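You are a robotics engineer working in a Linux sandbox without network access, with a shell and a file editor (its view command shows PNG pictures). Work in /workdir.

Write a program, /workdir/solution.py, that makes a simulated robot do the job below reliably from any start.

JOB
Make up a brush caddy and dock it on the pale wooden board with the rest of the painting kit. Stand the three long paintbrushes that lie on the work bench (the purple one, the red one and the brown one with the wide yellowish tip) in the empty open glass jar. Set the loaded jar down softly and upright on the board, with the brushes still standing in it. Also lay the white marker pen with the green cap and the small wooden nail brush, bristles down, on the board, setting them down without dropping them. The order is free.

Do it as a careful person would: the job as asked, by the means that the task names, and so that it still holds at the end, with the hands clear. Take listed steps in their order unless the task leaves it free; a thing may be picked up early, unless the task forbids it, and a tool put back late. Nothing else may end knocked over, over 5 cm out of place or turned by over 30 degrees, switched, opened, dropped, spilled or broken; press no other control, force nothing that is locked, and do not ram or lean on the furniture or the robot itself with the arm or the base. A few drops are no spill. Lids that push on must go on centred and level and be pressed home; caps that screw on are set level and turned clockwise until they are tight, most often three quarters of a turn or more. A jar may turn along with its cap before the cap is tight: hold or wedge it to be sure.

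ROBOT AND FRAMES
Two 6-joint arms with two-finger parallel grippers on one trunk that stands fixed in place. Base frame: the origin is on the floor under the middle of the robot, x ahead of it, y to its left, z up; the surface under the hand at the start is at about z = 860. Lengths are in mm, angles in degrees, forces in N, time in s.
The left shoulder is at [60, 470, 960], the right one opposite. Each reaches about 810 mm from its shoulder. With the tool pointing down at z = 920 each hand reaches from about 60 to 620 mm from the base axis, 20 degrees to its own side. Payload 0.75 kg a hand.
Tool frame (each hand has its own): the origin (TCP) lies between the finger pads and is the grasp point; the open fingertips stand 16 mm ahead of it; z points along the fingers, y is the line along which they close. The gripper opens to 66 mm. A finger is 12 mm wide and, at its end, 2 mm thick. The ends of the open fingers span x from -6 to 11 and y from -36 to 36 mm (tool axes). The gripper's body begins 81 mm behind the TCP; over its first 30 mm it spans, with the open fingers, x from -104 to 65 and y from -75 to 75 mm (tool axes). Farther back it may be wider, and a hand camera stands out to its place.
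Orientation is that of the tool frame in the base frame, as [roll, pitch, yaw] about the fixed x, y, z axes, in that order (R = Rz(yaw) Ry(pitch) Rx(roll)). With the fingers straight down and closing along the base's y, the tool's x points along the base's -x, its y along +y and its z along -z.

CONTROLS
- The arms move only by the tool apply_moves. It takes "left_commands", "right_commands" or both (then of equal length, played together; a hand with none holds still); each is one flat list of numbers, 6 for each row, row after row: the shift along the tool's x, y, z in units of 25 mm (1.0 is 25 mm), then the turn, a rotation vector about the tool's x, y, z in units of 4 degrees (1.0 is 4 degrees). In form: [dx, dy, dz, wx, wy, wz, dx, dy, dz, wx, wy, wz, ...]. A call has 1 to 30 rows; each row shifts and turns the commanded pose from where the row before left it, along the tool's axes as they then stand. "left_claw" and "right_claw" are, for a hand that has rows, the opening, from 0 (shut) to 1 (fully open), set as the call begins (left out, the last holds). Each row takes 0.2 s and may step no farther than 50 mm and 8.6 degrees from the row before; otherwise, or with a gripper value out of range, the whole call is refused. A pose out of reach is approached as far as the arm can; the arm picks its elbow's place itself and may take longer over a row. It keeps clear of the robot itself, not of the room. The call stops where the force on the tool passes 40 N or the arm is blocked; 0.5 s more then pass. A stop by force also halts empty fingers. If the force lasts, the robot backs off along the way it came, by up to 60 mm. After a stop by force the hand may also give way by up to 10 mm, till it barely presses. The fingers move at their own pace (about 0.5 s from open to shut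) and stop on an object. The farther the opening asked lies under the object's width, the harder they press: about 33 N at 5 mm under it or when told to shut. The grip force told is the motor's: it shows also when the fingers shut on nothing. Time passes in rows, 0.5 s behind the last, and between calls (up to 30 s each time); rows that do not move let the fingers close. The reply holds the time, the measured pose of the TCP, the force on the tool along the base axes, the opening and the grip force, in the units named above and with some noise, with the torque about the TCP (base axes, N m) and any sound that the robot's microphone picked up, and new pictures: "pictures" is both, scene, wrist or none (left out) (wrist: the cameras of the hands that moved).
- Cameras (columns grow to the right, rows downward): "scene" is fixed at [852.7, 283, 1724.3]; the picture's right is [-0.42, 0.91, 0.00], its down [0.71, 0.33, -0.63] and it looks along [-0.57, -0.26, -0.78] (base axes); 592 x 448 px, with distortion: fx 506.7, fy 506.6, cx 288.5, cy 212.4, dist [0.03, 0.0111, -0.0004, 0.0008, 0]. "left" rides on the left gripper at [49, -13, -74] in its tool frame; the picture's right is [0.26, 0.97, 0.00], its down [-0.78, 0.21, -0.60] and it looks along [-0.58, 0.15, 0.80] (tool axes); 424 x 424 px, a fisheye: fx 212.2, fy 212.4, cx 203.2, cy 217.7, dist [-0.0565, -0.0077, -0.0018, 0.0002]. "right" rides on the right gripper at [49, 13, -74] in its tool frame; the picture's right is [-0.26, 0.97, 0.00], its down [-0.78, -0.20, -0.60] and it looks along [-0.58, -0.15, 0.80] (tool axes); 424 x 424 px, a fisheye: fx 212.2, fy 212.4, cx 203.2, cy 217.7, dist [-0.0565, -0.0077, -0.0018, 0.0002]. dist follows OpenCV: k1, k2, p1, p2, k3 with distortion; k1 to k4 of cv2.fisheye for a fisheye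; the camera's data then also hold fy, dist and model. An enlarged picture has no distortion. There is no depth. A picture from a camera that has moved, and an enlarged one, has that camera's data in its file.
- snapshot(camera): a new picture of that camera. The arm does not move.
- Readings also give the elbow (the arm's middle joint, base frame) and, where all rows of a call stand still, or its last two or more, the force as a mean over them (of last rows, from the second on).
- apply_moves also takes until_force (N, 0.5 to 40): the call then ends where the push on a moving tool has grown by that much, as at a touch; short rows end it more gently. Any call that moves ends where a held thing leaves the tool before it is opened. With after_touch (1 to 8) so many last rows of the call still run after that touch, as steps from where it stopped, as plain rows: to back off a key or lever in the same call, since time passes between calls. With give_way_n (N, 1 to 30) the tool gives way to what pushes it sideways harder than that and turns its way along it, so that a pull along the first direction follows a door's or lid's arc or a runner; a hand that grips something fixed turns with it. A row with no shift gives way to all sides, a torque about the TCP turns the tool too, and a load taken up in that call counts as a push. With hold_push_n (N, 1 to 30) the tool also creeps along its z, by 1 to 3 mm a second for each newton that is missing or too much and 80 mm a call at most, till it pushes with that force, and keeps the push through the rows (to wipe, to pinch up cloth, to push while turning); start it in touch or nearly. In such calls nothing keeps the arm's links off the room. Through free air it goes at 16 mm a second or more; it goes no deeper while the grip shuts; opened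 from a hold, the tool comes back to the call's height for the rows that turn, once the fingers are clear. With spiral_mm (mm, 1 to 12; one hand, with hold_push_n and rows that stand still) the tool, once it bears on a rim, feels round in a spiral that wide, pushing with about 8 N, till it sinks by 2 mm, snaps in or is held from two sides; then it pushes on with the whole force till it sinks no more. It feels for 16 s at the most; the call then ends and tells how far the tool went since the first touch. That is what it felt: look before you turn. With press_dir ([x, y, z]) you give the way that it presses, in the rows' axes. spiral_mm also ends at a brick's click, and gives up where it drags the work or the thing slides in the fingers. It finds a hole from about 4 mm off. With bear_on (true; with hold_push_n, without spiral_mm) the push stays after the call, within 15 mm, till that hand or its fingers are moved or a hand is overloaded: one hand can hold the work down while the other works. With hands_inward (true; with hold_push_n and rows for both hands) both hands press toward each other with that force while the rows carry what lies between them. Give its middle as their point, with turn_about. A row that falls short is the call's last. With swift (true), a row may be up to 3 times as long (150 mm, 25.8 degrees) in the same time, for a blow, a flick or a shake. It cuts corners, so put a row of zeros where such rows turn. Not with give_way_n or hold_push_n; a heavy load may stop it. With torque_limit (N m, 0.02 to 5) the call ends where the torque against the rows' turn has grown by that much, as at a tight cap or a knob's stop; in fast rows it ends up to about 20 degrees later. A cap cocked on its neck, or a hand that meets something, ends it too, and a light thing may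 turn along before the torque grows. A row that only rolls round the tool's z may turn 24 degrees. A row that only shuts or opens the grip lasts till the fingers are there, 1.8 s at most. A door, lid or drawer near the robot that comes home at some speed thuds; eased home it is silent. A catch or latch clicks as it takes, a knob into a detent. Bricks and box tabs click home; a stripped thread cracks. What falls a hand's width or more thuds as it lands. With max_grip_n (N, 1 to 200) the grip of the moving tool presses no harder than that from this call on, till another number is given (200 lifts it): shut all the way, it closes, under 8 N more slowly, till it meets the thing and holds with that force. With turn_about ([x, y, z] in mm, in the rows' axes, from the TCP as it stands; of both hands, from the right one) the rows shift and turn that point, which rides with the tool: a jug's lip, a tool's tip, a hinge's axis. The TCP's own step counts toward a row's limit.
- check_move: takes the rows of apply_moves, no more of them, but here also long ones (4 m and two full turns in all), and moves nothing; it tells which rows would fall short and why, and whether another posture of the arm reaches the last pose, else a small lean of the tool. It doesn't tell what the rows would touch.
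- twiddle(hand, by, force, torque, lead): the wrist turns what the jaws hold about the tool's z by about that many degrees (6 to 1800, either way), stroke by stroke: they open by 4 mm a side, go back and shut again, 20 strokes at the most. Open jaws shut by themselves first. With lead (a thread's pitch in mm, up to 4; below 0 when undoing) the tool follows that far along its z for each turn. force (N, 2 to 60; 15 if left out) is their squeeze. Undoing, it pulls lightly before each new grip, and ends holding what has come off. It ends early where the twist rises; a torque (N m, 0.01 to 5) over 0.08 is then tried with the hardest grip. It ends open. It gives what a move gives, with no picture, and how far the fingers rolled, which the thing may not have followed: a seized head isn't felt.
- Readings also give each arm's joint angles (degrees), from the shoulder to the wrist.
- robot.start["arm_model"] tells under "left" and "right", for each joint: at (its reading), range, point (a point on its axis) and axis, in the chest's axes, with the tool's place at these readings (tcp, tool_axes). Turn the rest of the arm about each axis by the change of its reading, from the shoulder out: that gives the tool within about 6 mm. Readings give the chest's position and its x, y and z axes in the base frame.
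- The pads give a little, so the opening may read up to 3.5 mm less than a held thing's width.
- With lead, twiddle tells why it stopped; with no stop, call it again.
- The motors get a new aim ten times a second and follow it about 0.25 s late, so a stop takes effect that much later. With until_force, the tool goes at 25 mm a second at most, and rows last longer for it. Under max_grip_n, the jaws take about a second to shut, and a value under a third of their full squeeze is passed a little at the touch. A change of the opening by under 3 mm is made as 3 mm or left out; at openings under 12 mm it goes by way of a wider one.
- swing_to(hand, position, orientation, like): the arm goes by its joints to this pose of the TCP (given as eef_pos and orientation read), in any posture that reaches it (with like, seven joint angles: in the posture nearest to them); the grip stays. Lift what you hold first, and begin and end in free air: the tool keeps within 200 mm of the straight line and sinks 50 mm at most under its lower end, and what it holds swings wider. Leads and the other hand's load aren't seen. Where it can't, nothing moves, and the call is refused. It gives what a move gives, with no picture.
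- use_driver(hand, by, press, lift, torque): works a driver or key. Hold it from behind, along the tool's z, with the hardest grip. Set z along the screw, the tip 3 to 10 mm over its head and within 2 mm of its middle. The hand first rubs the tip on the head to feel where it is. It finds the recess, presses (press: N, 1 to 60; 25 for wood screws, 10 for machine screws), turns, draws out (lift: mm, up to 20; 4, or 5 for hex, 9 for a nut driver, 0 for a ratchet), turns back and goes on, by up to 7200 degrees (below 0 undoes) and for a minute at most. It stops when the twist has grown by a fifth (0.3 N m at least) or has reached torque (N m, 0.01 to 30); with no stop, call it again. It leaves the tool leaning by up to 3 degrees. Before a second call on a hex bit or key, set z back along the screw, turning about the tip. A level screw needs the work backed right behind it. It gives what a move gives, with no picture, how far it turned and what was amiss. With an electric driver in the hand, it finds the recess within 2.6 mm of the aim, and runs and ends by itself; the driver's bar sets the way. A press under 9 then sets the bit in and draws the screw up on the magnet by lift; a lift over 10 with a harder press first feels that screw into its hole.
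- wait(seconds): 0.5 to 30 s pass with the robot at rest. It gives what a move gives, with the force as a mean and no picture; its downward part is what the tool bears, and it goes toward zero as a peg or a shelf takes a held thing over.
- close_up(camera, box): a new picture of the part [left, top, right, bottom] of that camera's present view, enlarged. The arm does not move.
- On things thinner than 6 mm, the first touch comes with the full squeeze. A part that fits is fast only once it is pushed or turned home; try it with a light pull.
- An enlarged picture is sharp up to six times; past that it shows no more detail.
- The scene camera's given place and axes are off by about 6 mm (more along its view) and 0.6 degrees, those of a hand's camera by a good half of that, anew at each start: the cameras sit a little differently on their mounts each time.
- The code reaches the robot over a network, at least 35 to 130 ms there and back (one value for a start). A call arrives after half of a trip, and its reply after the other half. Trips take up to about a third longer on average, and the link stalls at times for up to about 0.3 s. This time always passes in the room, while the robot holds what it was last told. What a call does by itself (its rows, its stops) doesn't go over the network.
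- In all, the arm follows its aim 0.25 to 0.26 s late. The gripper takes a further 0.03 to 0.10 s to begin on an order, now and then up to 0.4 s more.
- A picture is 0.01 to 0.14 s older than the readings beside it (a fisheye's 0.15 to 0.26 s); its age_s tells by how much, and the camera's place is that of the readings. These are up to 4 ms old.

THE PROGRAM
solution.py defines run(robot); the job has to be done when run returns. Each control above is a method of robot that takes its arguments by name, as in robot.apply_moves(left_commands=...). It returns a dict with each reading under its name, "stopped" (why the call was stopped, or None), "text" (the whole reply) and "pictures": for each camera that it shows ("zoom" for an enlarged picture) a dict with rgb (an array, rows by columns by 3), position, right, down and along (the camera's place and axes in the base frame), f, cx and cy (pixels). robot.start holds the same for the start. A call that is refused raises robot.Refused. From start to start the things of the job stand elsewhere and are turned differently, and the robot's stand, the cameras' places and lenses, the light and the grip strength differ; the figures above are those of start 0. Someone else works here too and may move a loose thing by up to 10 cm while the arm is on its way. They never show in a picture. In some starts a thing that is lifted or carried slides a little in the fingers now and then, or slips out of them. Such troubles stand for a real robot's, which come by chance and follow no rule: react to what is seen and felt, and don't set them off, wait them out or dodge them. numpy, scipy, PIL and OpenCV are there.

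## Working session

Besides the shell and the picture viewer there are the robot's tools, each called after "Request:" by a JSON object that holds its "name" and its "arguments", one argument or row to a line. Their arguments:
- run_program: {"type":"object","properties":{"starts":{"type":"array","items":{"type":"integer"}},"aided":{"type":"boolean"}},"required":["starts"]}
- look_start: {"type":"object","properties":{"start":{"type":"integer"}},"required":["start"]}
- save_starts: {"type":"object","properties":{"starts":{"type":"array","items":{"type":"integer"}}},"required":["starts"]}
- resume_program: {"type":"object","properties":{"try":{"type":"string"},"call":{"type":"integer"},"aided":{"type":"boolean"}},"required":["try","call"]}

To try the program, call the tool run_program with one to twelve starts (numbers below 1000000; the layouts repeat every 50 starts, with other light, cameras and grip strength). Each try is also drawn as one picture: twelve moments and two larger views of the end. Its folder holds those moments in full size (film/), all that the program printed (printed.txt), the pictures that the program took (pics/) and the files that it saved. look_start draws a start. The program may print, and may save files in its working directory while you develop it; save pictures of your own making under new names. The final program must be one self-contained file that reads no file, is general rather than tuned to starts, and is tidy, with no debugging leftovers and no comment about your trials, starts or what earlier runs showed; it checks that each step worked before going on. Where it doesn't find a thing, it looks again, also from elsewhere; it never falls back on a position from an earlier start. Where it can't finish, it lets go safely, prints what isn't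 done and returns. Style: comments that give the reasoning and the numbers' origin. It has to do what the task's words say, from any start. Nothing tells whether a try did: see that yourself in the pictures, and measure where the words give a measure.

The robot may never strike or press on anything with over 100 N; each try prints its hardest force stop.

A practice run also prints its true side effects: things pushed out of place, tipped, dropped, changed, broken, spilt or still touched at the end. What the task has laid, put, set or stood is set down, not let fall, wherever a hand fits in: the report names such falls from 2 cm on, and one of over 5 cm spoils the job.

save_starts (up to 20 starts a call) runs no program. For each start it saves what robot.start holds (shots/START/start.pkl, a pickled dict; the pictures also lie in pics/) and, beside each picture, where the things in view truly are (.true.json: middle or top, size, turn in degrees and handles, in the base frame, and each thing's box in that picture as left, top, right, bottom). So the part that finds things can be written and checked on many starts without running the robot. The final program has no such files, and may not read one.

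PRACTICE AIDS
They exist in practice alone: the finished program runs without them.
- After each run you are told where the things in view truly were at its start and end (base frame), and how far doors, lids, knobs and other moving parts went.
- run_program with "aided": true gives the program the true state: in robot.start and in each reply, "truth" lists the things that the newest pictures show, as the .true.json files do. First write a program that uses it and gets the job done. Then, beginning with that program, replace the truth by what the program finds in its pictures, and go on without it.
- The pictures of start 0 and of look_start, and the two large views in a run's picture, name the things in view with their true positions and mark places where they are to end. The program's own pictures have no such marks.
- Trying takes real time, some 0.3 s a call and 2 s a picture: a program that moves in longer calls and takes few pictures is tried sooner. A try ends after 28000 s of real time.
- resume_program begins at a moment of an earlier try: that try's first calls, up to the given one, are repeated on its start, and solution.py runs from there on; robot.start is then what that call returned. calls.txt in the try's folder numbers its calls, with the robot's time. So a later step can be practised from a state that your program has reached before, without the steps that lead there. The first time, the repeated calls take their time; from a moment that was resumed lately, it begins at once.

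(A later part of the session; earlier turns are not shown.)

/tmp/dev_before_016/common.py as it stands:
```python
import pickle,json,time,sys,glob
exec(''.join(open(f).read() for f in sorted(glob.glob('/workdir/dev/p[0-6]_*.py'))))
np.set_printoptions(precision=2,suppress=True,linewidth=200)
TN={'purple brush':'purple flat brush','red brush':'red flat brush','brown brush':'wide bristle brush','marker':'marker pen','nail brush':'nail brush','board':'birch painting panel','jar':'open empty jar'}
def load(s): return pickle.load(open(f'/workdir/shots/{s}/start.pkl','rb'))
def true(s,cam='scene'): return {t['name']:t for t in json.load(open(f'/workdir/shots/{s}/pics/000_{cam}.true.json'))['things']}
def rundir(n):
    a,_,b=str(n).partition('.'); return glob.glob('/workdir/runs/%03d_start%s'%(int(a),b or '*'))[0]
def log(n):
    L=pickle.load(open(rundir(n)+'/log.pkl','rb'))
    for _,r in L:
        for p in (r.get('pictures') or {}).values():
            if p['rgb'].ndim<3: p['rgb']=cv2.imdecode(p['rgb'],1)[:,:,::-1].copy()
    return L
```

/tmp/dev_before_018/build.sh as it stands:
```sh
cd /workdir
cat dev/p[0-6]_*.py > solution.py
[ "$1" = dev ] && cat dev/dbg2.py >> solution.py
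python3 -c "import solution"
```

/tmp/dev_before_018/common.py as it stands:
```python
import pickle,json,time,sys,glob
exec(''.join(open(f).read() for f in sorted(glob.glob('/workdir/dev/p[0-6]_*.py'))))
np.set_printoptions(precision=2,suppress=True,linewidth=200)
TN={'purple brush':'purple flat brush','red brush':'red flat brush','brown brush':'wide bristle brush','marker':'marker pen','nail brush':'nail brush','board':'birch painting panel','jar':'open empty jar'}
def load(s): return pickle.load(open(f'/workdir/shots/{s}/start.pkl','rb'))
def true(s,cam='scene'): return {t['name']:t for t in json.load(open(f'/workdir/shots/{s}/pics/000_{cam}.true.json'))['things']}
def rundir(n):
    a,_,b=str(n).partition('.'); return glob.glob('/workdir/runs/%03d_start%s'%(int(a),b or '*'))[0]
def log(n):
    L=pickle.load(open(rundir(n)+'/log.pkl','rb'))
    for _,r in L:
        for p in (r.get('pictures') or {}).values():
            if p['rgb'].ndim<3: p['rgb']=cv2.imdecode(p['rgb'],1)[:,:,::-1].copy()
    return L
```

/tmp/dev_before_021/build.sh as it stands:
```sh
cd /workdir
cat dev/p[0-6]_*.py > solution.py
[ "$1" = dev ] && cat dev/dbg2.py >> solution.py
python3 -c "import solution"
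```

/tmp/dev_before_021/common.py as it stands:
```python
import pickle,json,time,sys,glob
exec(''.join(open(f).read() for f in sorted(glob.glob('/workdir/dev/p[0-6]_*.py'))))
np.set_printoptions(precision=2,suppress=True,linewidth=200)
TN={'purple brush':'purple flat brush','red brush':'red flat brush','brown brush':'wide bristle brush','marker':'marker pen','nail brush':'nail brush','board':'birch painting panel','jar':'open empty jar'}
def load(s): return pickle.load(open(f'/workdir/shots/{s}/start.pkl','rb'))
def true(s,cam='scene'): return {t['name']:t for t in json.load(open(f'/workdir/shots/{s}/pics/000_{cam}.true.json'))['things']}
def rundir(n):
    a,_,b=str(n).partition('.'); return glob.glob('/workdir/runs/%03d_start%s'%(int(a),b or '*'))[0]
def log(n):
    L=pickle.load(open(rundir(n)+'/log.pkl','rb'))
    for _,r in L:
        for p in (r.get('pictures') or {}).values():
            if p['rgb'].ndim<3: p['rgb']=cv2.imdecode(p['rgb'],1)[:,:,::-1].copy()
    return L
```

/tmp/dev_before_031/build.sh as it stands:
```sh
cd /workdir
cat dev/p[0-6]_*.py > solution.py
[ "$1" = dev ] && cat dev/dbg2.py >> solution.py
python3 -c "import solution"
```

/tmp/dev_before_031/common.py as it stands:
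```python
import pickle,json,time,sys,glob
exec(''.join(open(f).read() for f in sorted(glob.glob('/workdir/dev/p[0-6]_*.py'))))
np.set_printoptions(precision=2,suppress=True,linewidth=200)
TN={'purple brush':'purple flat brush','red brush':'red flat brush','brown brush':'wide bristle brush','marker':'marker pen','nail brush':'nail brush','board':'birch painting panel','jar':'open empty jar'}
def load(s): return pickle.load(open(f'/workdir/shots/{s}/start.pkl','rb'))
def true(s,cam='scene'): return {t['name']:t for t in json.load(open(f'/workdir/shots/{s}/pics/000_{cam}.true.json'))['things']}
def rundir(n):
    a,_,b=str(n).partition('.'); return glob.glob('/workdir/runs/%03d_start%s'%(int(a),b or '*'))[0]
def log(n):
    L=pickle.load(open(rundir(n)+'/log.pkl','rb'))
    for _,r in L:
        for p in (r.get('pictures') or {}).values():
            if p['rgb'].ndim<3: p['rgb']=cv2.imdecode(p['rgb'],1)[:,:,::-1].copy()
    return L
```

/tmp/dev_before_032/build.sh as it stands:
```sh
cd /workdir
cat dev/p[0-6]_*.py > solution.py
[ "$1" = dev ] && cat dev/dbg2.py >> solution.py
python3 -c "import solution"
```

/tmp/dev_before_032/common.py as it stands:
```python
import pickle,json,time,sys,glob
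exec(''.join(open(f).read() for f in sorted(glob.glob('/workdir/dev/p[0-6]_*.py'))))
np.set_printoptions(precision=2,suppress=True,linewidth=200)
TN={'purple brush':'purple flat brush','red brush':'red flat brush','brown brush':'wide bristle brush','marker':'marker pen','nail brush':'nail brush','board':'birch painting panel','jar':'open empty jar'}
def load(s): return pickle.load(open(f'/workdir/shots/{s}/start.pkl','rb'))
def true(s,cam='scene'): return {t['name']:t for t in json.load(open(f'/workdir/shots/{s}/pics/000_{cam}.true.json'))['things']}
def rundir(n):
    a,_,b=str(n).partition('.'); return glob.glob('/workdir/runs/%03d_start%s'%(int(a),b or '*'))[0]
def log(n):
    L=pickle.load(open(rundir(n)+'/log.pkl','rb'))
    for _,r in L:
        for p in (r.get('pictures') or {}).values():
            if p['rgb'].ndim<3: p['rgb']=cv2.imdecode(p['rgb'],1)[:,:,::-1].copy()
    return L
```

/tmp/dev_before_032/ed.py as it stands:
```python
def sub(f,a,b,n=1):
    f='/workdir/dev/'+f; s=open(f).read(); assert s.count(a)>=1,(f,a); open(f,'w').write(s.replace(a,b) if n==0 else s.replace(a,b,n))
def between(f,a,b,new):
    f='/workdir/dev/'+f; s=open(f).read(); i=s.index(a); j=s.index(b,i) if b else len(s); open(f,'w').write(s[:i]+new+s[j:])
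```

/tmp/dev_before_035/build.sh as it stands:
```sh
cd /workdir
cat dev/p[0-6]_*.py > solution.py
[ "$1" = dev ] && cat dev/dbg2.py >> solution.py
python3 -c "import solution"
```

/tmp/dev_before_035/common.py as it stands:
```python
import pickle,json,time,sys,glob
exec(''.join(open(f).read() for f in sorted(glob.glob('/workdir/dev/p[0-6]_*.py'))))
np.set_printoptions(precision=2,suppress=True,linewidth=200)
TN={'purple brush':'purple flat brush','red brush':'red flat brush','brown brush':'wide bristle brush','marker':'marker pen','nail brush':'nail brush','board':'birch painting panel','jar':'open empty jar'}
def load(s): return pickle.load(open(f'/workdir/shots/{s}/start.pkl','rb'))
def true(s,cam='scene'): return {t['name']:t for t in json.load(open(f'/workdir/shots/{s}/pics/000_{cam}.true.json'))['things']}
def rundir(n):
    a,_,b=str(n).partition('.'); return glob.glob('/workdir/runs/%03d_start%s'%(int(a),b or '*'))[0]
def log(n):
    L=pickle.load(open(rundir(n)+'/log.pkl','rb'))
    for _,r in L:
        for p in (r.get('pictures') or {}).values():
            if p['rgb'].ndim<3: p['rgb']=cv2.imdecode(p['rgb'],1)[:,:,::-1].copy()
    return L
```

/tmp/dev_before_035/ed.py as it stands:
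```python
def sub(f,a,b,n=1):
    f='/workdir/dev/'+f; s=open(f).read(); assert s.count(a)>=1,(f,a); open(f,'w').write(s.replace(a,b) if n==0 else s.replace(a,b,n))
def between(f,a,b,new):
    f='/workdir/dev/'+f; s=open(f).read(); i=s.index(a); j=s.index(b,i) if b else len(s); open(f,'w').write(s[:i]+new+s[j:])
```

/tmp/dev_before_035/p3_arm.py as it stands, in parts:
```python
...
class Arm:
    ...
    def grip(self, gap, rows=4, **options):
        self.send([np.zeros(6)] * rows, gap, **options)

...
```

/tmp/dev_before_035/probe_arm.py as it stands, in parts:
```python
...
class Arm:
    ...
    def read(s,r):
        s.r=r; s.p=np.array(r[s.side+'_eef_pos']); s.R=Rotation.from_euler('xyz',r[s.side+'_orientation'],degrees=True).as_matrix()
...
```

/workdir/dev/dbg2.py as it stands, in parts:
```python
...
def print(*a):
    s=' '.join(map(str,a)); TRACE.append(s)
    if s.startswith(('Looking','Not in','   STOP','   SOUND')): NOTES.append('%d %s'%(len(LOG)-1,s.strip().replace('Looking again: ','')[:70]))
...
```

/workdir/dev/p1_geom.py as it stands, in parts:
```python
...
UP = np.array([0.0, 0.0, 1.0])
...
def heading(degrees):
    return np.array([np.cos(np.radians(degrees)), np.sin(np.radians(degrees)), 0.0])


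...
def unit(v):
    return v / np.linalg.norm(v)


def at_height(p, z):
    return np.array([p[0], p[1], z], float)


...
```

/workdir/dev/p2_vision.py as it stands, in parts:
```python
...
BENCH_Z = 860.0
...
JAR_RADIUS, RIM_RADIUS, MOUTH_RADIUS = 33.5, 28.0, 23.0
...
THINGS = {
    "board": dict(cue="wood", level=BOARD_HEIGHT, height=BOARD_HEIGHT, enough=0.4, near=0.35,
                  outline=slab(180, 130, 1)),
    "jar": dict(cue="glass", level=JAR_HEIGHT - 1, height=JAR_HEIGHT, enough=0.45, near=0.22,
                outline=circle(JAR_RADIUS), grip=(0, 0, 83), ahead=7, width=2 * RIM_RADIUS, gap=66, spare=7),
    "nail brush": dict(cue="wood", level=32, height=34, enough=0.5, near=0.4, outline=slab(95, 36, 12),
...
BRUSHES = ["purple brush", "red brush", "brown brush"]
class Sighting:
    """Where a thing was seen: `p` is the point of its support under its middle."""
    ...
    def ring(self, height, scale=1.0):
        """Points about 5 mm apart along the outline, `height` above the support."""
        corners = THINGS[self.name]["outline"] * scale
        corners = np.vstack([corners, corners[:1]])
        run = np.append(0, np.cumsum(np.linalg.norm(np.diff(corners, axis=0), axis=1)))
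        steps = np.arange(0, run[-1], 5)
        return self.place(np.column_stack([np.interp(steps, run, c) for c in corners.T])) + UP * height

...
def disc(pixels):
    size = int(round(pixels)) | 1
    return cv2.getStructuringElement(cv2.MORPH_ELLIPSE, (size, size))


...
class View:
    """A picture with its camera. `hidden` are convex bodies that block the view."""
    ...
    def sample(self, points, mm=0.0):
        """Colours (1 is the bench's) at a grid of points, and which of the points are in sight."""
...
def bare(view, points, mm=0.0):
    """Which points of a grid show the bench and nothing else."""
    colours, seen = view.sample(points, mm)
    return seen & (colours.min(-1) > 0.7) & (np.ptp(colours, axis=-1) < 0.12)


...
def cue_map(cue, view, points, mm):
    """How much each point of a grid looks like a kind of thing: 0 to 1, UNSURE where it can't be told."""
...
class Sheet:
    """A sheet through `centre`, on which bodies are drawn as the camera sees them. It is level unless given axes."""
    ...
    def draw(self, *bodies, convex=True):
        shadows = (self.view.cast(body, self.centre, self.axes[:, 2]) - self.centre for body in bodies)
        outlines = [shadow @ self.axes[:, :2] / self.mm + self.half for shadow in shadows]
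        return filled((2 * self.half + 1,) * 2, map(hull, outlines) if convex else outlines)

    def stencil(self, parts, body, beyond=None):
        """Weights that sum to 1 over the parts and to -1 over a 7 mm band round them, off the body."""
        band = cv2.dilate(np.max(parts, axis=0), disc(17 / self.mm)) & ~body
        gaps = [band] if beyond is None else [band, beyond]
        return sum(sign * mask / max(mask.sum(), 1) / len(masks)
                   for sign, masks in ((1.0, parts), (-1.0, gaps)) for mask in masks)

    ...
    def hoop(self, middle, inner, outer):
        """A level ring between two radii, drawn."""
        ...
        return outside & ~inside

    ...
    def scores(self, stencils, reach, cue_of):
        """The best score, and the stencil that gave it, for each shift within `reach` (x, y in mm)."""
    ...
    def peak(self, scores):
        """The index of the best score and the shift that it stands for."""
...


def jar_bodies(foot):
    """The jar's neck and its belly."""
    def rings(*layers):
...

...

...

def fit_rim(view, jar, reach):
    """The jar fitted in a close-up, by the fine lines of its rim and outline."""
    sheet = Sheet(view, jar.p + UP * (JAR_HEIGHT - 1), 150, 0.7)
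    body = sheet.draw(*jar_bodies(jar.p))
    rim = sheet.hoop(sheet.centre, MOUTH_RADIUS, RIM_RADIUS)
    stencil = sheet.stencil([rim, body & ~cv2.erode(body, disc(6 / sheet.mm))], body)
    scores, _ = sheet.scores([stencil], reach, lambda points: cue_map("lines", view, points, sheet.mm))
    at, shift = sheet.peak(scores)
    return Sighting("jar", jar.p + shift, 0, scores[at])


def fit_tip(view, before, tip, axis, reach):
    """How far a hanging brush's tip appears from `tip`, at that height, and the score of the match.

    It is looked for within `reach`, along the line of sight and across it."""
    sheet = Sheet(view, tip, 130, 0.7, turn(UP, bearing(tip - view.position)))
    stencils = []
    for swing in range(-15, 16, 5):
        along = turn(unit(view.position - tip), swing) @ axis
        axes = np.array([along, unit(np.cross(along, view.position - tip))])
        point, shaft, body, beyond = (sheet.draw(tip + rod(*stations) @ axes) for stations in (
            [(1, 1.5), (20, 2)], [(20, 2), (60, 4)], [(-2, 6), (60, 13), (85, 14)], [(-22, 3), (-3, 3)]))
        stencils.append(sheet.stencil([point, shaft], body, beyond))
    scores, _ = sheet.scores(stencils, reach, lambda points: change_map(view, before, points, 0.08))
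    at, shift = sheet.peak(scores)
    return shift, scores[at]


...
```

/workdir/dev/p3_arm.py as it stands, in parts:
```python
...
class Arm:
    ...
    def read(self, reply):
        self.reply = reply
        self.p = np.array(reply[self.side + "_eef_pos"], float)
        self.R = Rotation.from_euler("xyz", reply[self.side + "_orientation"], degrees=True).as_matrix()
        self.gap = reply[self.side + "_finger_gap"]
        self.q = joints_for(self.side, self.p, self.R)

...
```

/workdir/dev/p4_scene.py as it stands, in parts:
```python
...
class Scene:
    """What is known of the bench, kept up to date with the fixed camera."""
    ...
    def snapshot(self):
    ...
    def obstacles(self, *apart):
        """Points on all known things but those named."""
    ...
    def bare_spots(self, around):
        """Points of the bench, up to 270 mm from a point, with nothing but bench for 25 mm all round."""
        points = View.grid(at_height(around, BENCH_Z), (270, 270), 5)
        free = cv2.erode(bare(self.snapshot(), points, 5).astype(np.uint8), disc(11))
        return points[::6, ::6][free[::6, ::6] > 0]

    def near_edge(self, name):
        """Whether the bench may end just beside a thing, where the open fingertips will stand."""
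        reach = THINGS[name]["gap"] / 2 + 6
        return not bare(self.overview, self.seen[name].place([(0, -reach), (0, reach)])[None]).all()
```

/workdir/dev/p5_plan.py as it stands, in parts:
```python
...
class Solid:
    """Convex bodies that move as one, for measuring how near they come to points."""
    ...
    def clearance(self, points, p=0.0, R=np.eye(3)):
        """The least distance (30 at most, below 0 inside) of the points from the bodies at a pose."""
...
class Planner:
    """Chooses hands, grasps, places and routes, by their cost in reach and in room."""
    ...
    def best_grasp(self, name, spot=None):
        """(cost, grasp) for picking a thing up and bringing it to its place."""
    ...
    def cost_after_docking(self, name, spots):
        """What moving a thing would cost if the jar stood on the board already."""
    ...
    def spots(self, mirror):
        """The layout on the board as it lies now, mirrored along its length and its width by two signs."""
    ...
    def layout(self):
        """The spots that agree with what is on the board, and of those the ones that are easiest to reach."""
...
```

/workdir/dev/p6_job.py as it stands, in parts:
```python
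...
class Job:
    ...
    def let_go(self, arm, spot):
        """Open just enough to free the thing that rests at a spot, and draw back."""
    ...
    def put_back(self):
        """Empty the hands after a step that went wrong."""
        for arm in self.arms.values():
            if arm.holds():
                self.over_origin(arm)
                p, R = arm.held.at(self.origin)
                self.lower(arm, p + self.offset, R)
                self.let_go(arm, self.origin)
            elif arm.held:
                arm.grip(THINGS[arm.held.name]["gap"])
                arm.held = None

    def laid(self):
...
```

```bash
cd /workdir && sed -n '/^20 pick/,/^33 /p' runs/035_start507/trace.txt | cut -c1-150; sed -n '/INJECT/,$p' runs/035_start507/trace.txt | cut -c1-150 | head -14; echo; sed -n '/INJECT/,$p' runs/035_start505/trace.txt | grep -i "brown\|wide" | cut -c1-150 | head; echo; grep -B12 -A3 "^  93 aim_at" runs/035_start520/trace.txt | cut -c1-170; echo;  grep -B12 -A3 "^  202 aim_at" runs/035_start539/trace.txt | cut -c1-170; grep -h -A2 near_edge runs/035*/trace.txt | grep -A2 True | cut -c1-100
```

```text
20 pick   <left marker az0 t0 r0>
  20 home_in -> <marker [320.9 275.  860. ] y256 s0.81 err [3.9 6. ] -3> 
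  21 home_in -> <marker [319.7 274.3 860. ] y255 s0.77 err [2.7 5.3] -4> 
  25 touch_down -> True z 875.8 gap 42.0 F [2.4, -1.5, 13.5]
  25 near_edge -> False 
   STOP 26 stopped in row 1 (left hand): the force on the tool passed its limit at 40 N (the readings are from after the stop); the commanded pose is 
  26 grip -> 25.9 z 875.9
  31 grip -> 15.7 z 878.3
  32 lift -> None gap 15.7
33 bring_to_board   <left marker az0 t0 r0> 
INJECT
Looking again: the left hand was stopped: the held thing left the tool
   ~178 purple flat brush by [-95. 129. -88.] to [437.0, 128.0, 870.0] yaw -22.0 137.0 tilt 5
   ~178 open empty jar by [-20.  75. -10.] to [489.0, 70.0, 893.0] yaw 93.0 -145.0 tilt 90
   ~178 red flat brush by [-75. 135. -78.] to [454.0, 125.0, 871.0] yaw -27.0 133.0 tilt 174
   ~178 wide bristle brush by [-63. 115. -90.] to [428.0, 119.0, 874.0] yaw 144.0 144.0 tilt 6
179 survey 
  180 inspect -> <jar [502.3  88.  860. ] y0 s0.20 err [13.3 18. ] 0> 
  181 inspect -> <jar [428.5 190.  860. ] y0 s0.18 err [-60.5 120. ] 0> 
  182 inspect -> <jar [505.9  62.9 860. ] y0 s0.11 err [16.9 -7.1] 0> 
  183 inspect -> <jar [486.   79.9 860. ] y0 s0.07 err [-3.   9.9] 0> 
  183 has_fallen -> False <red brush [654.5 -82.  860. ] y422 s0.68 err [ 200.5 -207. ] -71 lead 0.60>
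  183 has_fallen -> False <red brush [455.  124.5 860. ] y309 s0.53 err [ 1.  -0.5] 176 lead 0.01>
  183 has_fallen -> False <red brush [672.  -20.5 860. ] y255 s0.48 err [ 218.  -145.5] 122 lead 0.12>

  74 inspect -> <brown brush [576.5  -9.5 860. ] y348 s1.00 err [2.5 2.5] -1 lead 0.59> 
Not in place: brown brush
    brown brush ([574.0, -12.0, 869.0], -11.0, 176, [856.0, 881.0])

  77 refine -> <purple brush [482.9 148.1 860. ] y276 s0.62 err [1.9 2.1] -1 lead 0.02> 
  79 home_in -> <purple brush [481.9 148.1 860. ] y275 s0.60 err [0.9 2.1] -2> 
  82 touch_down -> True z 876.7 gap 33.0 F [2.5, -2.2, 12.3]
  83 grip -> 8.2 z 876.8
  85 lift -> None gap 8.2
  86 gauging_spot -> None 
  86 gauge -> 0.00 
  91 hidden -> True jar
  91 fit_tip -> [  3.  -12.5   0. ] 0.99 
  93 hidden -> False jar
  93 fit_rim -> <jar [560.5 -52.3 860. ] y0 s0.39 err [12.5  6.7] 0> 
  93 fit_tip -> [-0.9  1.3  0. ] 1.00 
  93 aim_at_jar ->  true tip rel rim [ 5.  15.8 20.7]
94 lower_into_jar   
  97 lower_into_jar -> None [([568.0, -72.0, 955.0], -27.0, 67, [861.0, 1048.0]), ([548.0, -59.0, 903.0], 22.0, 0, [860.0, 946.0])]
100 survey 

  177 refine -> <brown brush [ 470.2 -248.2  860. ] y87 s1.02 err [-9.8  7.8] -1 lead 0.62> 
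  178 home_in -> <brown brush [ 467.8 -255.1  860. ] y86 s0.84 err [-12.2   0.9] -2> 
  182 touch_down -> True z 873.8 gap 34.2 F [3.6, 3.5, 8.2]
  183 grip -> 9.1 z 873.1
  185 lift -> None gap 9.1
  186 gauging_spot -> [ 357.8 -320.9  860. ] 
  194 touch_down -> True z 974.8 gap 9.1 F [0.7, -0.6, 7.9] ([367.0, -290.0, 960.0], 140.0, 91, [860.0, 1059.0])
  195 gauge -> 6.02 
  200 hidden -> True jar
  200 fit_tip -> [ 7.2 15.7  0. ] 1.00 
  202 hidden -> True jar
  202 fit_tip -> [-0.1  2.5  0. ] 0.93 
  202 aim_at_jar ->  true tip rel rim [  0.2 -13.3  22.6]
203 lower_into_jar   
  206 lower_into_jar -> None [([380.0, -49.0, 973.0], -22.0, 60, [881.0, 1064.0]), ([379.0, -37.0, 968.0], -15.0, 64, [880.0, 1056.0]), ([372.0, -56.0, 973.0], -15.0, 67,
208 survey 
  26 near_edge -> True 
  29 grip -> 15.5 z 878.9
  30 lift -> None gap 15.5
--
  25 near_edge -> True 
  28 grip -> 15.6 z 878.7
  29 lift -> None gap 15.5
--
  30 near_edge -> True 
  34 grip -> 15.6 z 879.4
  35 lift -> None gap 15.6
```

```bash
cd /workdir && grep -n "fit_fingers\|<jar\|gauging\|true tip" runs/035_start520/trace.txt | cut -c1-150 | head -40; cat dev/logsheet.py | head -20; python3 - <<'E'
exec(open('/workdir/dev/common.py').read())
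L=log('35.520'); print(L[0][1]['pictures']['scene']['position'])
print([(i,r['call'][0]) for i,(t,r) in enumerate(L) if 84<i<95])
E
```

```text
2:  5 fit_fingers -> [9.1 7.  0. ] 0.77 
3:  9 fit_fingers -> [-2.8  8.4  0. ] 0.66 
6:  13 inspect -> <jar [559.1 -53.  860. ] y0 s0.53 err [11.1  6. ] 0> 
71:  86 gauging_spot -> None 
76:  93 fit_rim -> <jar [560.5 -52.3 860. ] y0 s0.39 err [12.5  6.7] 0> 
78:  93 aim_at_jar ->  true tip rel rim [ 5.  15.8 20.7]
82:  101 inspect -> <jar [554.2 -62.8 860. ] y0 s0.56 err [ 6.2 -3.8] 0> 
97:  111 gauging_spot -> [464.2  57.2 860. ] 
104:  124 aim_at_jar ->  true tip rel rim [ 2.9  8.6 15.3]
127:  140 gauging_spot -> [ 584.2 -242.8  860. ] 
131:  150 fit_rim -> <jar [553.5 -63.5 860. ] y0 s0.64 err [ 5.5 -4.5] 0> 
134:  155 fit_rim -> <jar [554.2 -62.8 860. ] y0 s0.59 err [ 6.2 -3.8] 0> 
136:  155 aim_at_jar ->  true tip rel rim [-0.6 -1.4 17.7]
141:  162 inspect -> <jar [553.5 -63.5 860. ] y0 s0.60 err [ 5.5 -4.5] 0> 
157:  168 fit_rim -> <jar [554.2 -62.8 860. ] y0 s0.53 err [ 6.2 -3.8] 0> 
158:  168 fit_jar -> <jar [564.  -71.  847.2] y0 s0.36 err [ 16. -12.] 0> 
159:  171 fit_jar -> <jar [564.9 -75.4 844. ] y0 s0.39 err [ 16.9 -16.4] 0> 
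160:  172 fit_jar -> <jar [560.2 -70.  850.4] y0 s0.43 err [ 12.2 -11. ] 0> 
165:  176 roomiest -> 11.50 <jar [419.8 -41.9 878. ] y89 s0.00 err [-130.2   18.1] 0> 
167:182 set_down   <jar [419.8 -41.9 878. ] y0 s0.00 err [ 5.8 -2.9] 0> [421.5 -48.7 964.9] 
168:  182 fit_rim -> <jar [420.5 -41.9 901.3] y0 s0.41 err [ 6.5 -2.9] 0> 
171:  187 fit_rim -> <jar [419.1 -43.3 878. ] y0 s0.42 err [ 5.1 -4.3] 0> 
174:  193 inspect -> <jar [417.7 -41.2 878. ] y0 s0.61 err [ 6.7 -3.2] 0> 
exec(open('/workdir/dev/common.py').read())
# logsheet.py cols run:idx[,idx..] ...
cols=int(sys.argv[1]); ims=[]
for a in sys.argv[2:]:
    run,ix=a.split(':'); L=log(run)
    for i in ix.split(','):
      for k in ([int(i)] if i.lstrip('-').isdigit() else [k for k,(t,r) in enumerate(L) if t==i]):
        t,r=L[k]
        for c,p in (r.get('pictures') or {}).items():
            im=p['rgb'][:,:,::-1].copy(); im=cv2.resize(im,(int(im.shape[1]*424/im.shape[0]),424),interpolation=cv2.INTER_AREA)
            cv2.putText(im,f'{run} {k} {t}',(3,15),0,0.55,(0,255,255),1); ims.append(im)
w=max(i.shape[1] for i in ims); ims=[np.pad(i,((0,0),(0,w-i.shape[1]),(0,0))) for i in ims]
while len(ims)%cols: ims.append(ims[0]*0)
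cv2.imwrite('/workdir/view/a.png',np.vstack([np.hstack(ims[i:i+cols]) for i in range(0,len(ims),cols)]))
[ 845.1  462.8 1450.3]
[(85, 'apply_moves'), (86, 'snapshot'), (87, 'apply_moves'), (88, 'apply_moves'), (89, 'apply_moves'), (90, 'apply_moves'), (91, 'close_up'), (92, 'apply_moves'), (93, 'close_up'), (94, 'apply_moves')]
```

```bash
cd /workdir && python3 dev/logsheet.py 2 35.520:11,13,86,101
```

```text
(no output)
```

View /workdir/view/a.png

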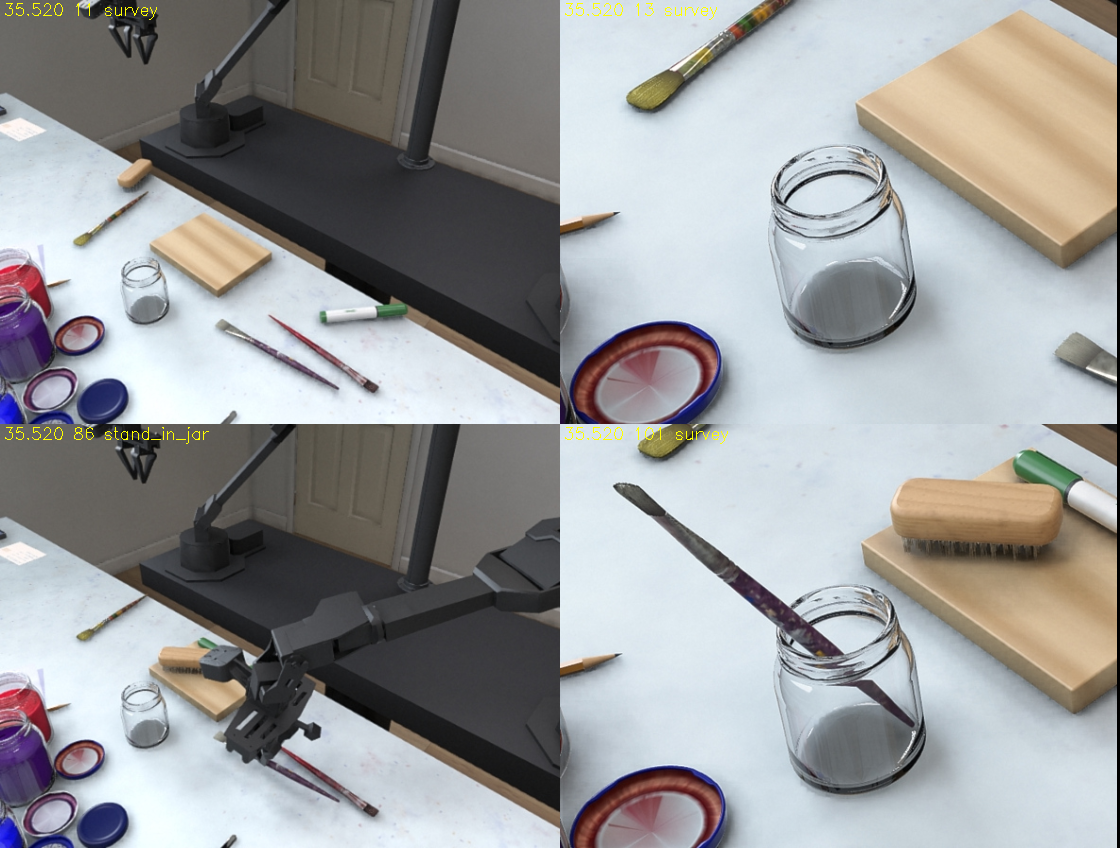

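```bash
cd /workdir && cat > /tmp/jr0.py <<'E'
exec(open('/workdir/dev/common.py').read())
import re
# collect the jar close-ups, with the camera aimed so that the true place is known
data=[]
for d in sorted(glob.glob('/workdir/runs/03[1-5]_start*')):
    n=d.split('/')[-1].replace('_start','.')
    tr=open(d+'/trace.txt').read()
    ff=re.findall(r'(\d+) fit_fingers -> \[([^\]]+)\] ([\d.]+)',tr)
    L=log(n); sw=[]
    for (i,sh,sc),side in zip(ff,('left','right')):
        if float(sc)>0.5:
            r=L[int(i)][1]; ray=np.array(r[side+'_eef_pos'])-r['pictures']['zoom']['position']; sw.append(np.cross(unit(ray+np.array(sh.split(),float)),unit(ray)))
    aim=Rotation.from_rotvec(np.mean(sw,0)).as_matrix()
    k=0
    for m in re.finditer(r'^  (\d+) inspect -> <jar \[([^\]]+)\] y0 s([\d.-]+) err \[([^\]]+)\]',tr,re.M):
        i=int(m[1]); r=L[i][1]; T=[t for t in r.get('truth') or [] if t['name']=='open empty jar']
        if not T or T[0]['tilt']>5 or np.abs(np.array(m[4].split(),float)).max()>25: continue
        pic=r['pictures']['zoom']; pic=dict(pic,**{a:aim@pic[a] for a in('right','down','along')})
        pic['rgb']=cv2.imencode('.jpg',pic['rgb'],[1,97])[1]
        data.append((n,i,pic,np.array(T[0]['centre'])-UP*43,np.array(m[4].split(),float),float(m[3])))
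pickle.dump(data,open('/tmp/jr.pkl','wb')); print(len(data))
by={}
for n,i,p,t,e,s in data: by.setdefault(n,[]).append((i,e,s))
for n,v in by.items():
    med=np.median([e for _,e,_ in v],0)
    o=[(i,(e-med).round(),s) for i,e,s in v if np.linalg.norm(e-med)>5]
    if o: print(n,med,len(v),o)
E
python3 /tmp/jr0.py
```

```text
Traceback (most recent call last):
  File "/tmp/jr0.py", line 12, in <module>
    r=L[int(i)][1]; ray=np.array(r[side+'_eef_pos'])-r['pictures']['zoom']['position']; sw.append(np.cross(unit(ray+np.array(sh.split(),float)),unit(ray)))
                                 ~^^^^^^^^^^^^^^^^^
KeyError: 'left_eef_pos'
```

```bash
cd /workdir && sed -i "s/ray=np.array(r\[side+'_eef_pos'\])/ray=np.array(L[int(i)-1][1][side+'_eef_pos'])/" /tmp/jr0.py && python3 /tmp/jr0.py
```

```text
150
035.520 [ 6.45 -3.5 ] 4 [(13, array([ 5., 10.]), 0.53)]
```

```bash
cd /workdir && cat > /tmp/jr1.py <<'E'
exec(open('/workdir/dev/common.py').read())
data=pickle.load(open('/tmp/jr.pkl','rb'))
by={}
for n,i,p,t,e,s in data: by.setdefault(n,[]).append(e)
def parts(sheet,jar,v):
    body = sheet.draw(*jar_bodies(jar.p))
    rim = sheet.hoop(sheet.centre, MOUTH_RADIUS, RIM_RADIUS)
    edge=body & ~cv2.erode(body, disc(6 / sheet.mm))
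    neck=sheet.hoop(jar.p+UP*v[0],v[1],v[2]) if v else None
    return body,rim,edge,neck
V={'now':lambda sh,j:(lambda b,r,e,n:sh.stencil([r,e],b))(*parts(sh,j,None))}
for v in [(72,24,29),(74,24,29),(70,25,30),(76,24,29)]:
    V[str(v)]=lambda sh,j,v=v:(lambda b,r,e,n:sh.stencil([r,e,n],b))(*parts(sh,j,v))
    V['u'+str(v)]=lambda sh,j,v=v:(lambda b,r,e,n:sh.stencil([r|n,e],b))(*parts(sh,j,v))
res={k:[] for k in V}
for n,i,p,t,e,s in data:
    view=View(dict(p,rgb=cv2.imdecode(p['rgb'],1))); jar=Sighting('jar',t+np.append(np.median(by[n],0),0))
    sheet=Sheet(view,jar.p+UP*85,150,0.7); cache={}
    def cue(points):
        if points.shape not in cache: cache[points.shape]=cue_map('lines',view,points,0.7)
        return cache[points.shape]
    for k,f in V.items():
        sc,_=sheet.scores([f(sheet,jar)],28,cue); v,u=np.indices(sc.shape); d=np.hypot(v-sc.shape[0]//2,u-sc.shape[1]//2)*0.7
        at,sh=sheet.peak(np.where(d<5,sc,-1)); res[k].append((sc[at],sc[at]-sc[d>8].max(),np.linalg.norm(sh),sh@unit(at_height(jar.p-view.position,0))))
for k,r in res.items():
    r=np.array(r); print(k,'score',np.percentile(r[:,0],[0,5,50]),'margin',np.percentile(r[:,1],[0,2,5,10,50]).round(3).tolist(),'shift',np.percentile(r[:,2],[50,95]),r[:,3].mean().round(2))
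E
python3 /tmp/jr1.py
```

```text
now score [0.37 0.53 0.67] margin [0.035, 0.073, 0.081, 0.098, 0.168] shift [0.7  1.79] -0.01
(72, 24, 29) score [0.38 0.55 0.69] margin [0.111, 0.134, 0.145, 0.166, 0.266] shift [0.7 2.1] 0.35
u(72, 24, 29) score [0.37 0.51 0.67] margin [0.107, 0.126, 0.145, 0.165, 0.261] shift [0.7  2.05] 0.24
(74, 24, 29) score [0.38 0.56 0.69] margin [0.075, 0.099, 0.111, 0.138, 0.247] shift [0.7 2.1] 0.05
u(74, 24, 29) score [0.37 0.52 0.67] margin [0.081, 0.097, 0.121, 0.141, 0.247] shift [0.7  2.11] 0.03
(70, 25, 30) score [0.36 0.52 0.65] margin [0.095, 0.131, 0.142, 0.156, 0.237] shift [0.7 2.1] 0.39
u(70, 25, 30) score [0.36 0.49 0.63] margin [0.111, 0.13, 0.142, 0.157, 0.245] shift [0.7  2.16] 0.27
(76, 24, 29) score [0.38 0.54 0.68] margin [0.038, 0.075, 0.08, 0.098, 0.198] shift [0.7  2.16] -0.24
u(76, 24, 29) score [0.37 0.5  0.67] margin [0.052, 0.085, 0.097, 0.113, 0.218] shift [0.7  2.21] -0.21
```

```bash
cd /workdir && cp dev/p2_vision.py /tmp/p2_old.py && python3 - <<'E'
import sys; sys.path.insert(0,'dev')
from ed import *
sub('p2_vision.py','''    rim = sheet.hoop(sheet.centre, MOUTH_RADIUS, RIM_RADIUS)
    stencil = sheet.stencil([rim, body''','''    # The neck has a second ring where it meets the shoulder; left out, that one could pass for the rim.
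    rings = sheet.hoop(sheet.centre, MOUTH_RADIUS, RIM_RADIUS) | sheet.hoop(jar.p + UP * 72, 24, 29)
    stencil = sheet.stencil([rings, body''')
sub('p2_vision.py','by the fine lines of its rim and outline','by the fine lines of its neck and outline')
E
cat > /tmp/jr2.py <<'E'
exec(open('/workdir/dev/common.py').read())
import re
new=fit_rim; s=open('/tmp/p2_old.py').read(); exec(s[s.index('def fit_rim'):s.index('def fit_tip')]); old=fit_rim
R={'false':[],'held':[],'check':[]}
for d in sorted(glob.glob('/workdir/runs/03[1-5]_start*')):
    n=d.split('/')[-1].replace('_start','.')
    tr=open(d+'/trace.txt').read()
    ff=re.findall(r'(\d+) fit_fingers -> \[([^\]]+)\] ([\d.]+)',tr)
    L=log(n); sw=[]
    for (i,sh,sc),side in zip(ff,('left','right')):
        if float(sc)>0.5:
            r=L[int(i)][1]; ray=np.array(L[int(i)-1][1][side+'_eef_pos'])-r['pictures']['zoom']['position']; sw.append(np.cross(unit(ray+np.array(sh.split(),float)),unit(ray)))
    aim=Rotation.from_rotvec(np.mean(sw,0)).as_matrix()
    for m in re.finditer(r'^  (\d+) (inspect|fit_rim) -> <jar \[([^\]]+)\] y0 s([\d.-]+) err \[([^\]]+)\]',tr,re.M):
        i=int(m[1]); t,r=L[i]; e=np.array(m[5].split(),float); p=np.array(m[3].split(),float)
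        kind=('false' if np.abs(e).max()>25 else None) if m[2]=='inspect' else 'held' if t=='set_down' else 'check'
        if not kind or 'zoom' not in r['pictures']: continue
        pic=r['pictures']['zoom']; v=View(dict(pic,**{a:aim@pic[a] for a in('right','down','along')}))
        a,b=(f(v,Sighting('jar',p),6 if kind=='check' else 18) for f in(old,new))
        R[kind].append((a.score,b.score,np.linalg.norm(a.p-b.p),np.linalg.norm((a.p-p)[:2]+e),np.linalg.norm((b.p-p)[:2]+e)))
        if kind=='held' and np.linalg.norm(a.p-b.p)>4: print(n,i,np.array(R[kind][-1]))
for k,r in R.items(): print(k,len(r)); print(np.percentile(r,[0,10,50,90,100],axis=0).T)
E
python3 /tmp/jr2.py
```

```text
033.63 227 [ 0.4   0.45 19.11 27.94  9.11]
false 14
[[ -0.     0.     0.07   0.16   0.17]
 [ -0.     0.     0.06   0.16   0.16]
 [  0.     0.     1.34  15.57  17.67]
 [ 50.74 107.48 415.06 678.98 703.66]
 [ 46.68 109.04 419.75 684.14 704.3 ]]
held 74
[[ 0.39  0.44  0.58  0.68  0.76]
 [ 0.35  0.44  0.57  0.67  0.75]
 [ 0.    0.    0.    0.99 19.11]
 [ 0.5   2.42  5.37 11.07 27.94]
 [ 0.5   2.64  5.56 10.94 13.58]]
check 330
[[ 0.22  0.54  0.68  0.75  0.8 ]
 [ 0.2   0.52  0.66  0.73  0.79]
 [ 0.    0.    0.    0.7   9.9 ]
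 [ 1.3   2.08  5.55 10.75 27.63]
 [ 1.3   2.15  5.78 10.75 17.8 ]]
```

```bash
cd /workdir && python3 - <<'E'
import sys; sys.path.insert(0,'dev')
from ed import *
sub('p4_scene.py','''        """Whether the bench may end just beside a thing, where the open fingertips will stand."""
        reach = THINGS[name]["gap"] / 2 + 6
''','''        """Whether the bench may end where the open fingertips will stand beside a thing, or 14 mm farther out."""
        reach = THINGS[name]["gap"] / 2 + 14
''')
sub('p4_scene.py','''        free = cv2.erode(bare(self.snapshot(), points, 5).astype(np.uint8), disc(11))
''','''        view = self.snapshot()      # what the arm hides now, the last survey showed
        free = np.where(view.sample(points)[1], bare(view, points, 5), bare(self.overview, points, 5))
        free = cv2.erode(free.astype(np.uint8), disc(11))
''')
sub('p6_job.py','''            elif arm.held:
                arm.grip(THINGS[arm.held.name]["gap"])
                arm.held = None
''','''            elif arm.held:      # it has slipped out, and may stand right between the fingers
                self.let_go(arm, Sighting(arm.held.name, at_height(arm.p, BENCH_Z)))
''')
E
sh dev/build.sh
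grep -h "^   ~" runs/0[23]*/trace.txt | python3 -c "
import sys,re,numpy as np,collections
R=collections.defaultdict(list)
for l in sys.stdin:
    m=re.match(r'\s+~(\d+) (.*) by \[([^\]]+)\] to \[([^\]]+)\] yaw (\S+) (\S+) tilt (\S+)',l)
    if not m: continue
    d=np.array(m[3].split(),float); p=np.array(m[4].split(','),float)
    if np.hypot(*d[:2])>28 and abs(d[2])<3: R[m[2]].append((*d[:2].astype(int).tolist(),'->',*p[:2].astype(int).tolist(),int(float(m[6])-float(m[5]))))
for k,v in R.items(): print(k,len(v),sorted(set(v),key=lambda t:-t[3])[:12])
"; grep -L xxxx runs/0[23]*/trace.txt | wc -l
```

```text
nail brush 3 [(6, -73, '->', 347, -413, 1), (-66, -48, '->', 343, -318, 5), (-15, -51, '->', 308, -295, -3)]
marker pen 18 [(59, 23, '->', 414, 277, 11), (6, 36, '->', 376, 342, -1), (9, 59, '->', 370, 306, 0), (61, -18, '->', 369, 268, 1), (36, -57, '->', 357, 205, 12), (-6, 79, '->', 355, 326, 1), (29, -46, '->', 346, 223, 0), (-21, 22, '->', 344, 277, 0), (77, 63, '->', 336, 229, -11), (12, -80, '->', 320, 206, -1), (-32, 31, '->', 312, 308, -6), (52, -40, '->', 311, 126, -2)]
wide bristle brush 6 [(-122, 100, '->', 454, -30, 26), (-52, 30, '->', 394, -256, 2), (22, -21, '->', 393, -318, 1), (-51, -73, '->', 388, -385, -1), (28, -53, '->', 372, -166, -1), (-34, 19, '->', 360, -237, 2)]
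purple flat brush 7 [(30, 3, '->', 682, 212, -1), (62, 6, '->', 652, 209, 1), (16, -31, '->', 472, 160, -1), (24, -48, '->', 456, 191, 0), (12, 33, '->', 429, 257, -1), (16, 44, '->', 417, 224, 0), (-81, 22, '->', 384, 413, 1)]
red flat brush 2 [(23, 89, '->', 448, 486, 3), (6, 58, '->', 320, 298, 1)]
95
```

```bash
cd /workdir && f=$(grep -l "to \[682.0, 212" runs/*/trace.txt); echo $f; grep -i "purple\|END\|Not in" $f | cut -c1-150 | head -30; cat > /tmp/rc.py <<'E'
exec(open('/workdir/dev/common.py').read())
import types
rng=np.random.default_rng(0); out=[]
for s in range(int(sys.argv[1]),40,2):
    T=true(s)
    if any(v not in T for v in TN.values()): T=true(s+50)
    if any(v not in T for v in TN.values()): continue
    def scene():
        sc=Scene.__new__(Scene); sc.seen={k:Sighting(k,at_height(T[v]['centre'],BENCH_Z),T[v]['yaw']*(k!='jar'),1) for k,v in TN.items()}
        sc.standing={}; sc.clutter=np.empty((0,3)); sc.overview=types.SimpleNamespace(position=np.array([850,283,1724.])); return sc
    sc=scene(); spots=Planner(sc,[]).layout()
    for name in BRUSHES:
        for k in range(4):
            sc=scene()
            for o in('marker','nail brush'): sc.seen[o]=spots[o]
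            th=sc.seen[name]; d=heading(rng.uniform(0,360))*rng.uniform(30,100); th.p=th.p+d; th.yaw+=rng.uniform(-12,12)
            if th.ring(0)[:,0].min()<230 or Solid([th.body()]).clearance(sc.obstacles(name))<8: continue
            P=Planner(sc,[]); c=P.best_grasp(name)[0]
            if c>15: c=min(c,P.cost_after_docking(name,spots))
            out.append(c)
            if c>30: print(s,name,th.p.round(),round(th.yaw),d.round(),round(c,1),flush=True)
print(len(out),np.percentile(np.minimum(out,999),[50,90,95,100]))
E
(python3 /tmp/rc.py 0 > /tmp/rc0.txt 2>&1 &) ; timeout 560 python3 /tmp/rc.py 1; sleep 5; cat /tmp/rc0.txt
```

```text
runs/023_start663/trace.txt
  22 inspect -> <purple brush [585.5 209.5 860. ] y6 s0.92 err [-4.5  6.5] 1> 
120 stand_in_jar   <left purple brush az180 t-10 r-20>
121 pick   <left purple brush az180 t-10 r-20>
   ~121 purple flat brush by [62.  6.  0.] to [652.0, 209.0, 865.0] yaw 5.0 6.0 tilt 1
  121 scan -> <purple brush [619.1 206.  860. ] y9 s0.83 err [-32.9  -3. ] 3> 
   ~122 purple flat brush by [30.  3.  0.] to [682.0, 212.0, 865.0] yaw 6.0 5.0 tilt 1
  124 scan -> <purple brush [678.5 214.4 860. ] y9 s0.85 err [-3.5  2.4] 4> 
Looking again: the purple brush is not where it was
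  131 inspect -> <purple brush [605.5 211.5 860. ] y4 s0.85 err [-76.5  -0.5] -1> 
160 stand_in_jar   <left purple brush az180 t-15 r-20>
161 pick   <left purple brush az180 t-15 r-20>
  161 scan -> <purple brush [665.6 212.7 860. ] y9 s0.77 err [-16.4   0.7] 4> 
Looking again: the purple brush is not where it was
174 stand_in_jar   <left purple brush az180 t-15 r-20>
175 pick   <left purple brush az180 t-15 r-20>
  175 scan -> <purple brush [665.6 212.7 860. ] y9 s0.77 err [-16.4   0.7] 4> 
Looking again: the purple brush is not where it was
189 stand_in_jar   <left purple brush az180 t-15 r-20>
190 pick   <left purple brush az180 t-15 r-20>
  190 scan -> <purple brush [665.6 212.7 860. ] y9 s0.77 err [-16.4   0.7] 4> 
Looking again: the purple brush is not where it was
204 stand_in_jar   <left purple brush az180 t-15 r-20>
205 pick   <left purple brush az180 t-15 r-20>
  205 scan -> <purple brush [665.6 212.7 860. ] y9 s0.76 err [-16.4   0.7] 4> 
Looking again: the purple brush is not where it was
219 stand_in_jar   <left purple brush az180 t-15 r-20>
220 pick   <left purple brush az180 t-15 r-20>
  220 scan -> <purple brush [665.6 212.7 860. ] y9 s0.77 err [-16.4   0.7] 4> 
Looking again: the purple brush is not where it was
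Not in place: marker, nail brush, purple brush, brown brush, jar
13 purple brush [634. 158. 860.] 15 [ 44. -45.   0.] 33.9
13 purple brush [599. 109. 860.] -4 [  9. -94.   0.] 36.1
193 [ 1.    6.64  8.48 36.08]
172 [ 0.4   7.19 11.07 18.9 ]
```

```bash
cd /workdir && sed -i 's/^TABLE=.*/TABLE={(317,269):5,(261,283):11,(259,87):12}; CASES+=[dict(name="jar",n=2),dict(name="jar",n=4)]/' dev/inject.py && sh dev/build.sh dev; cat dev/inject.py >> solution.py; python3 -c "import solution"
```

```text
(no output)
```

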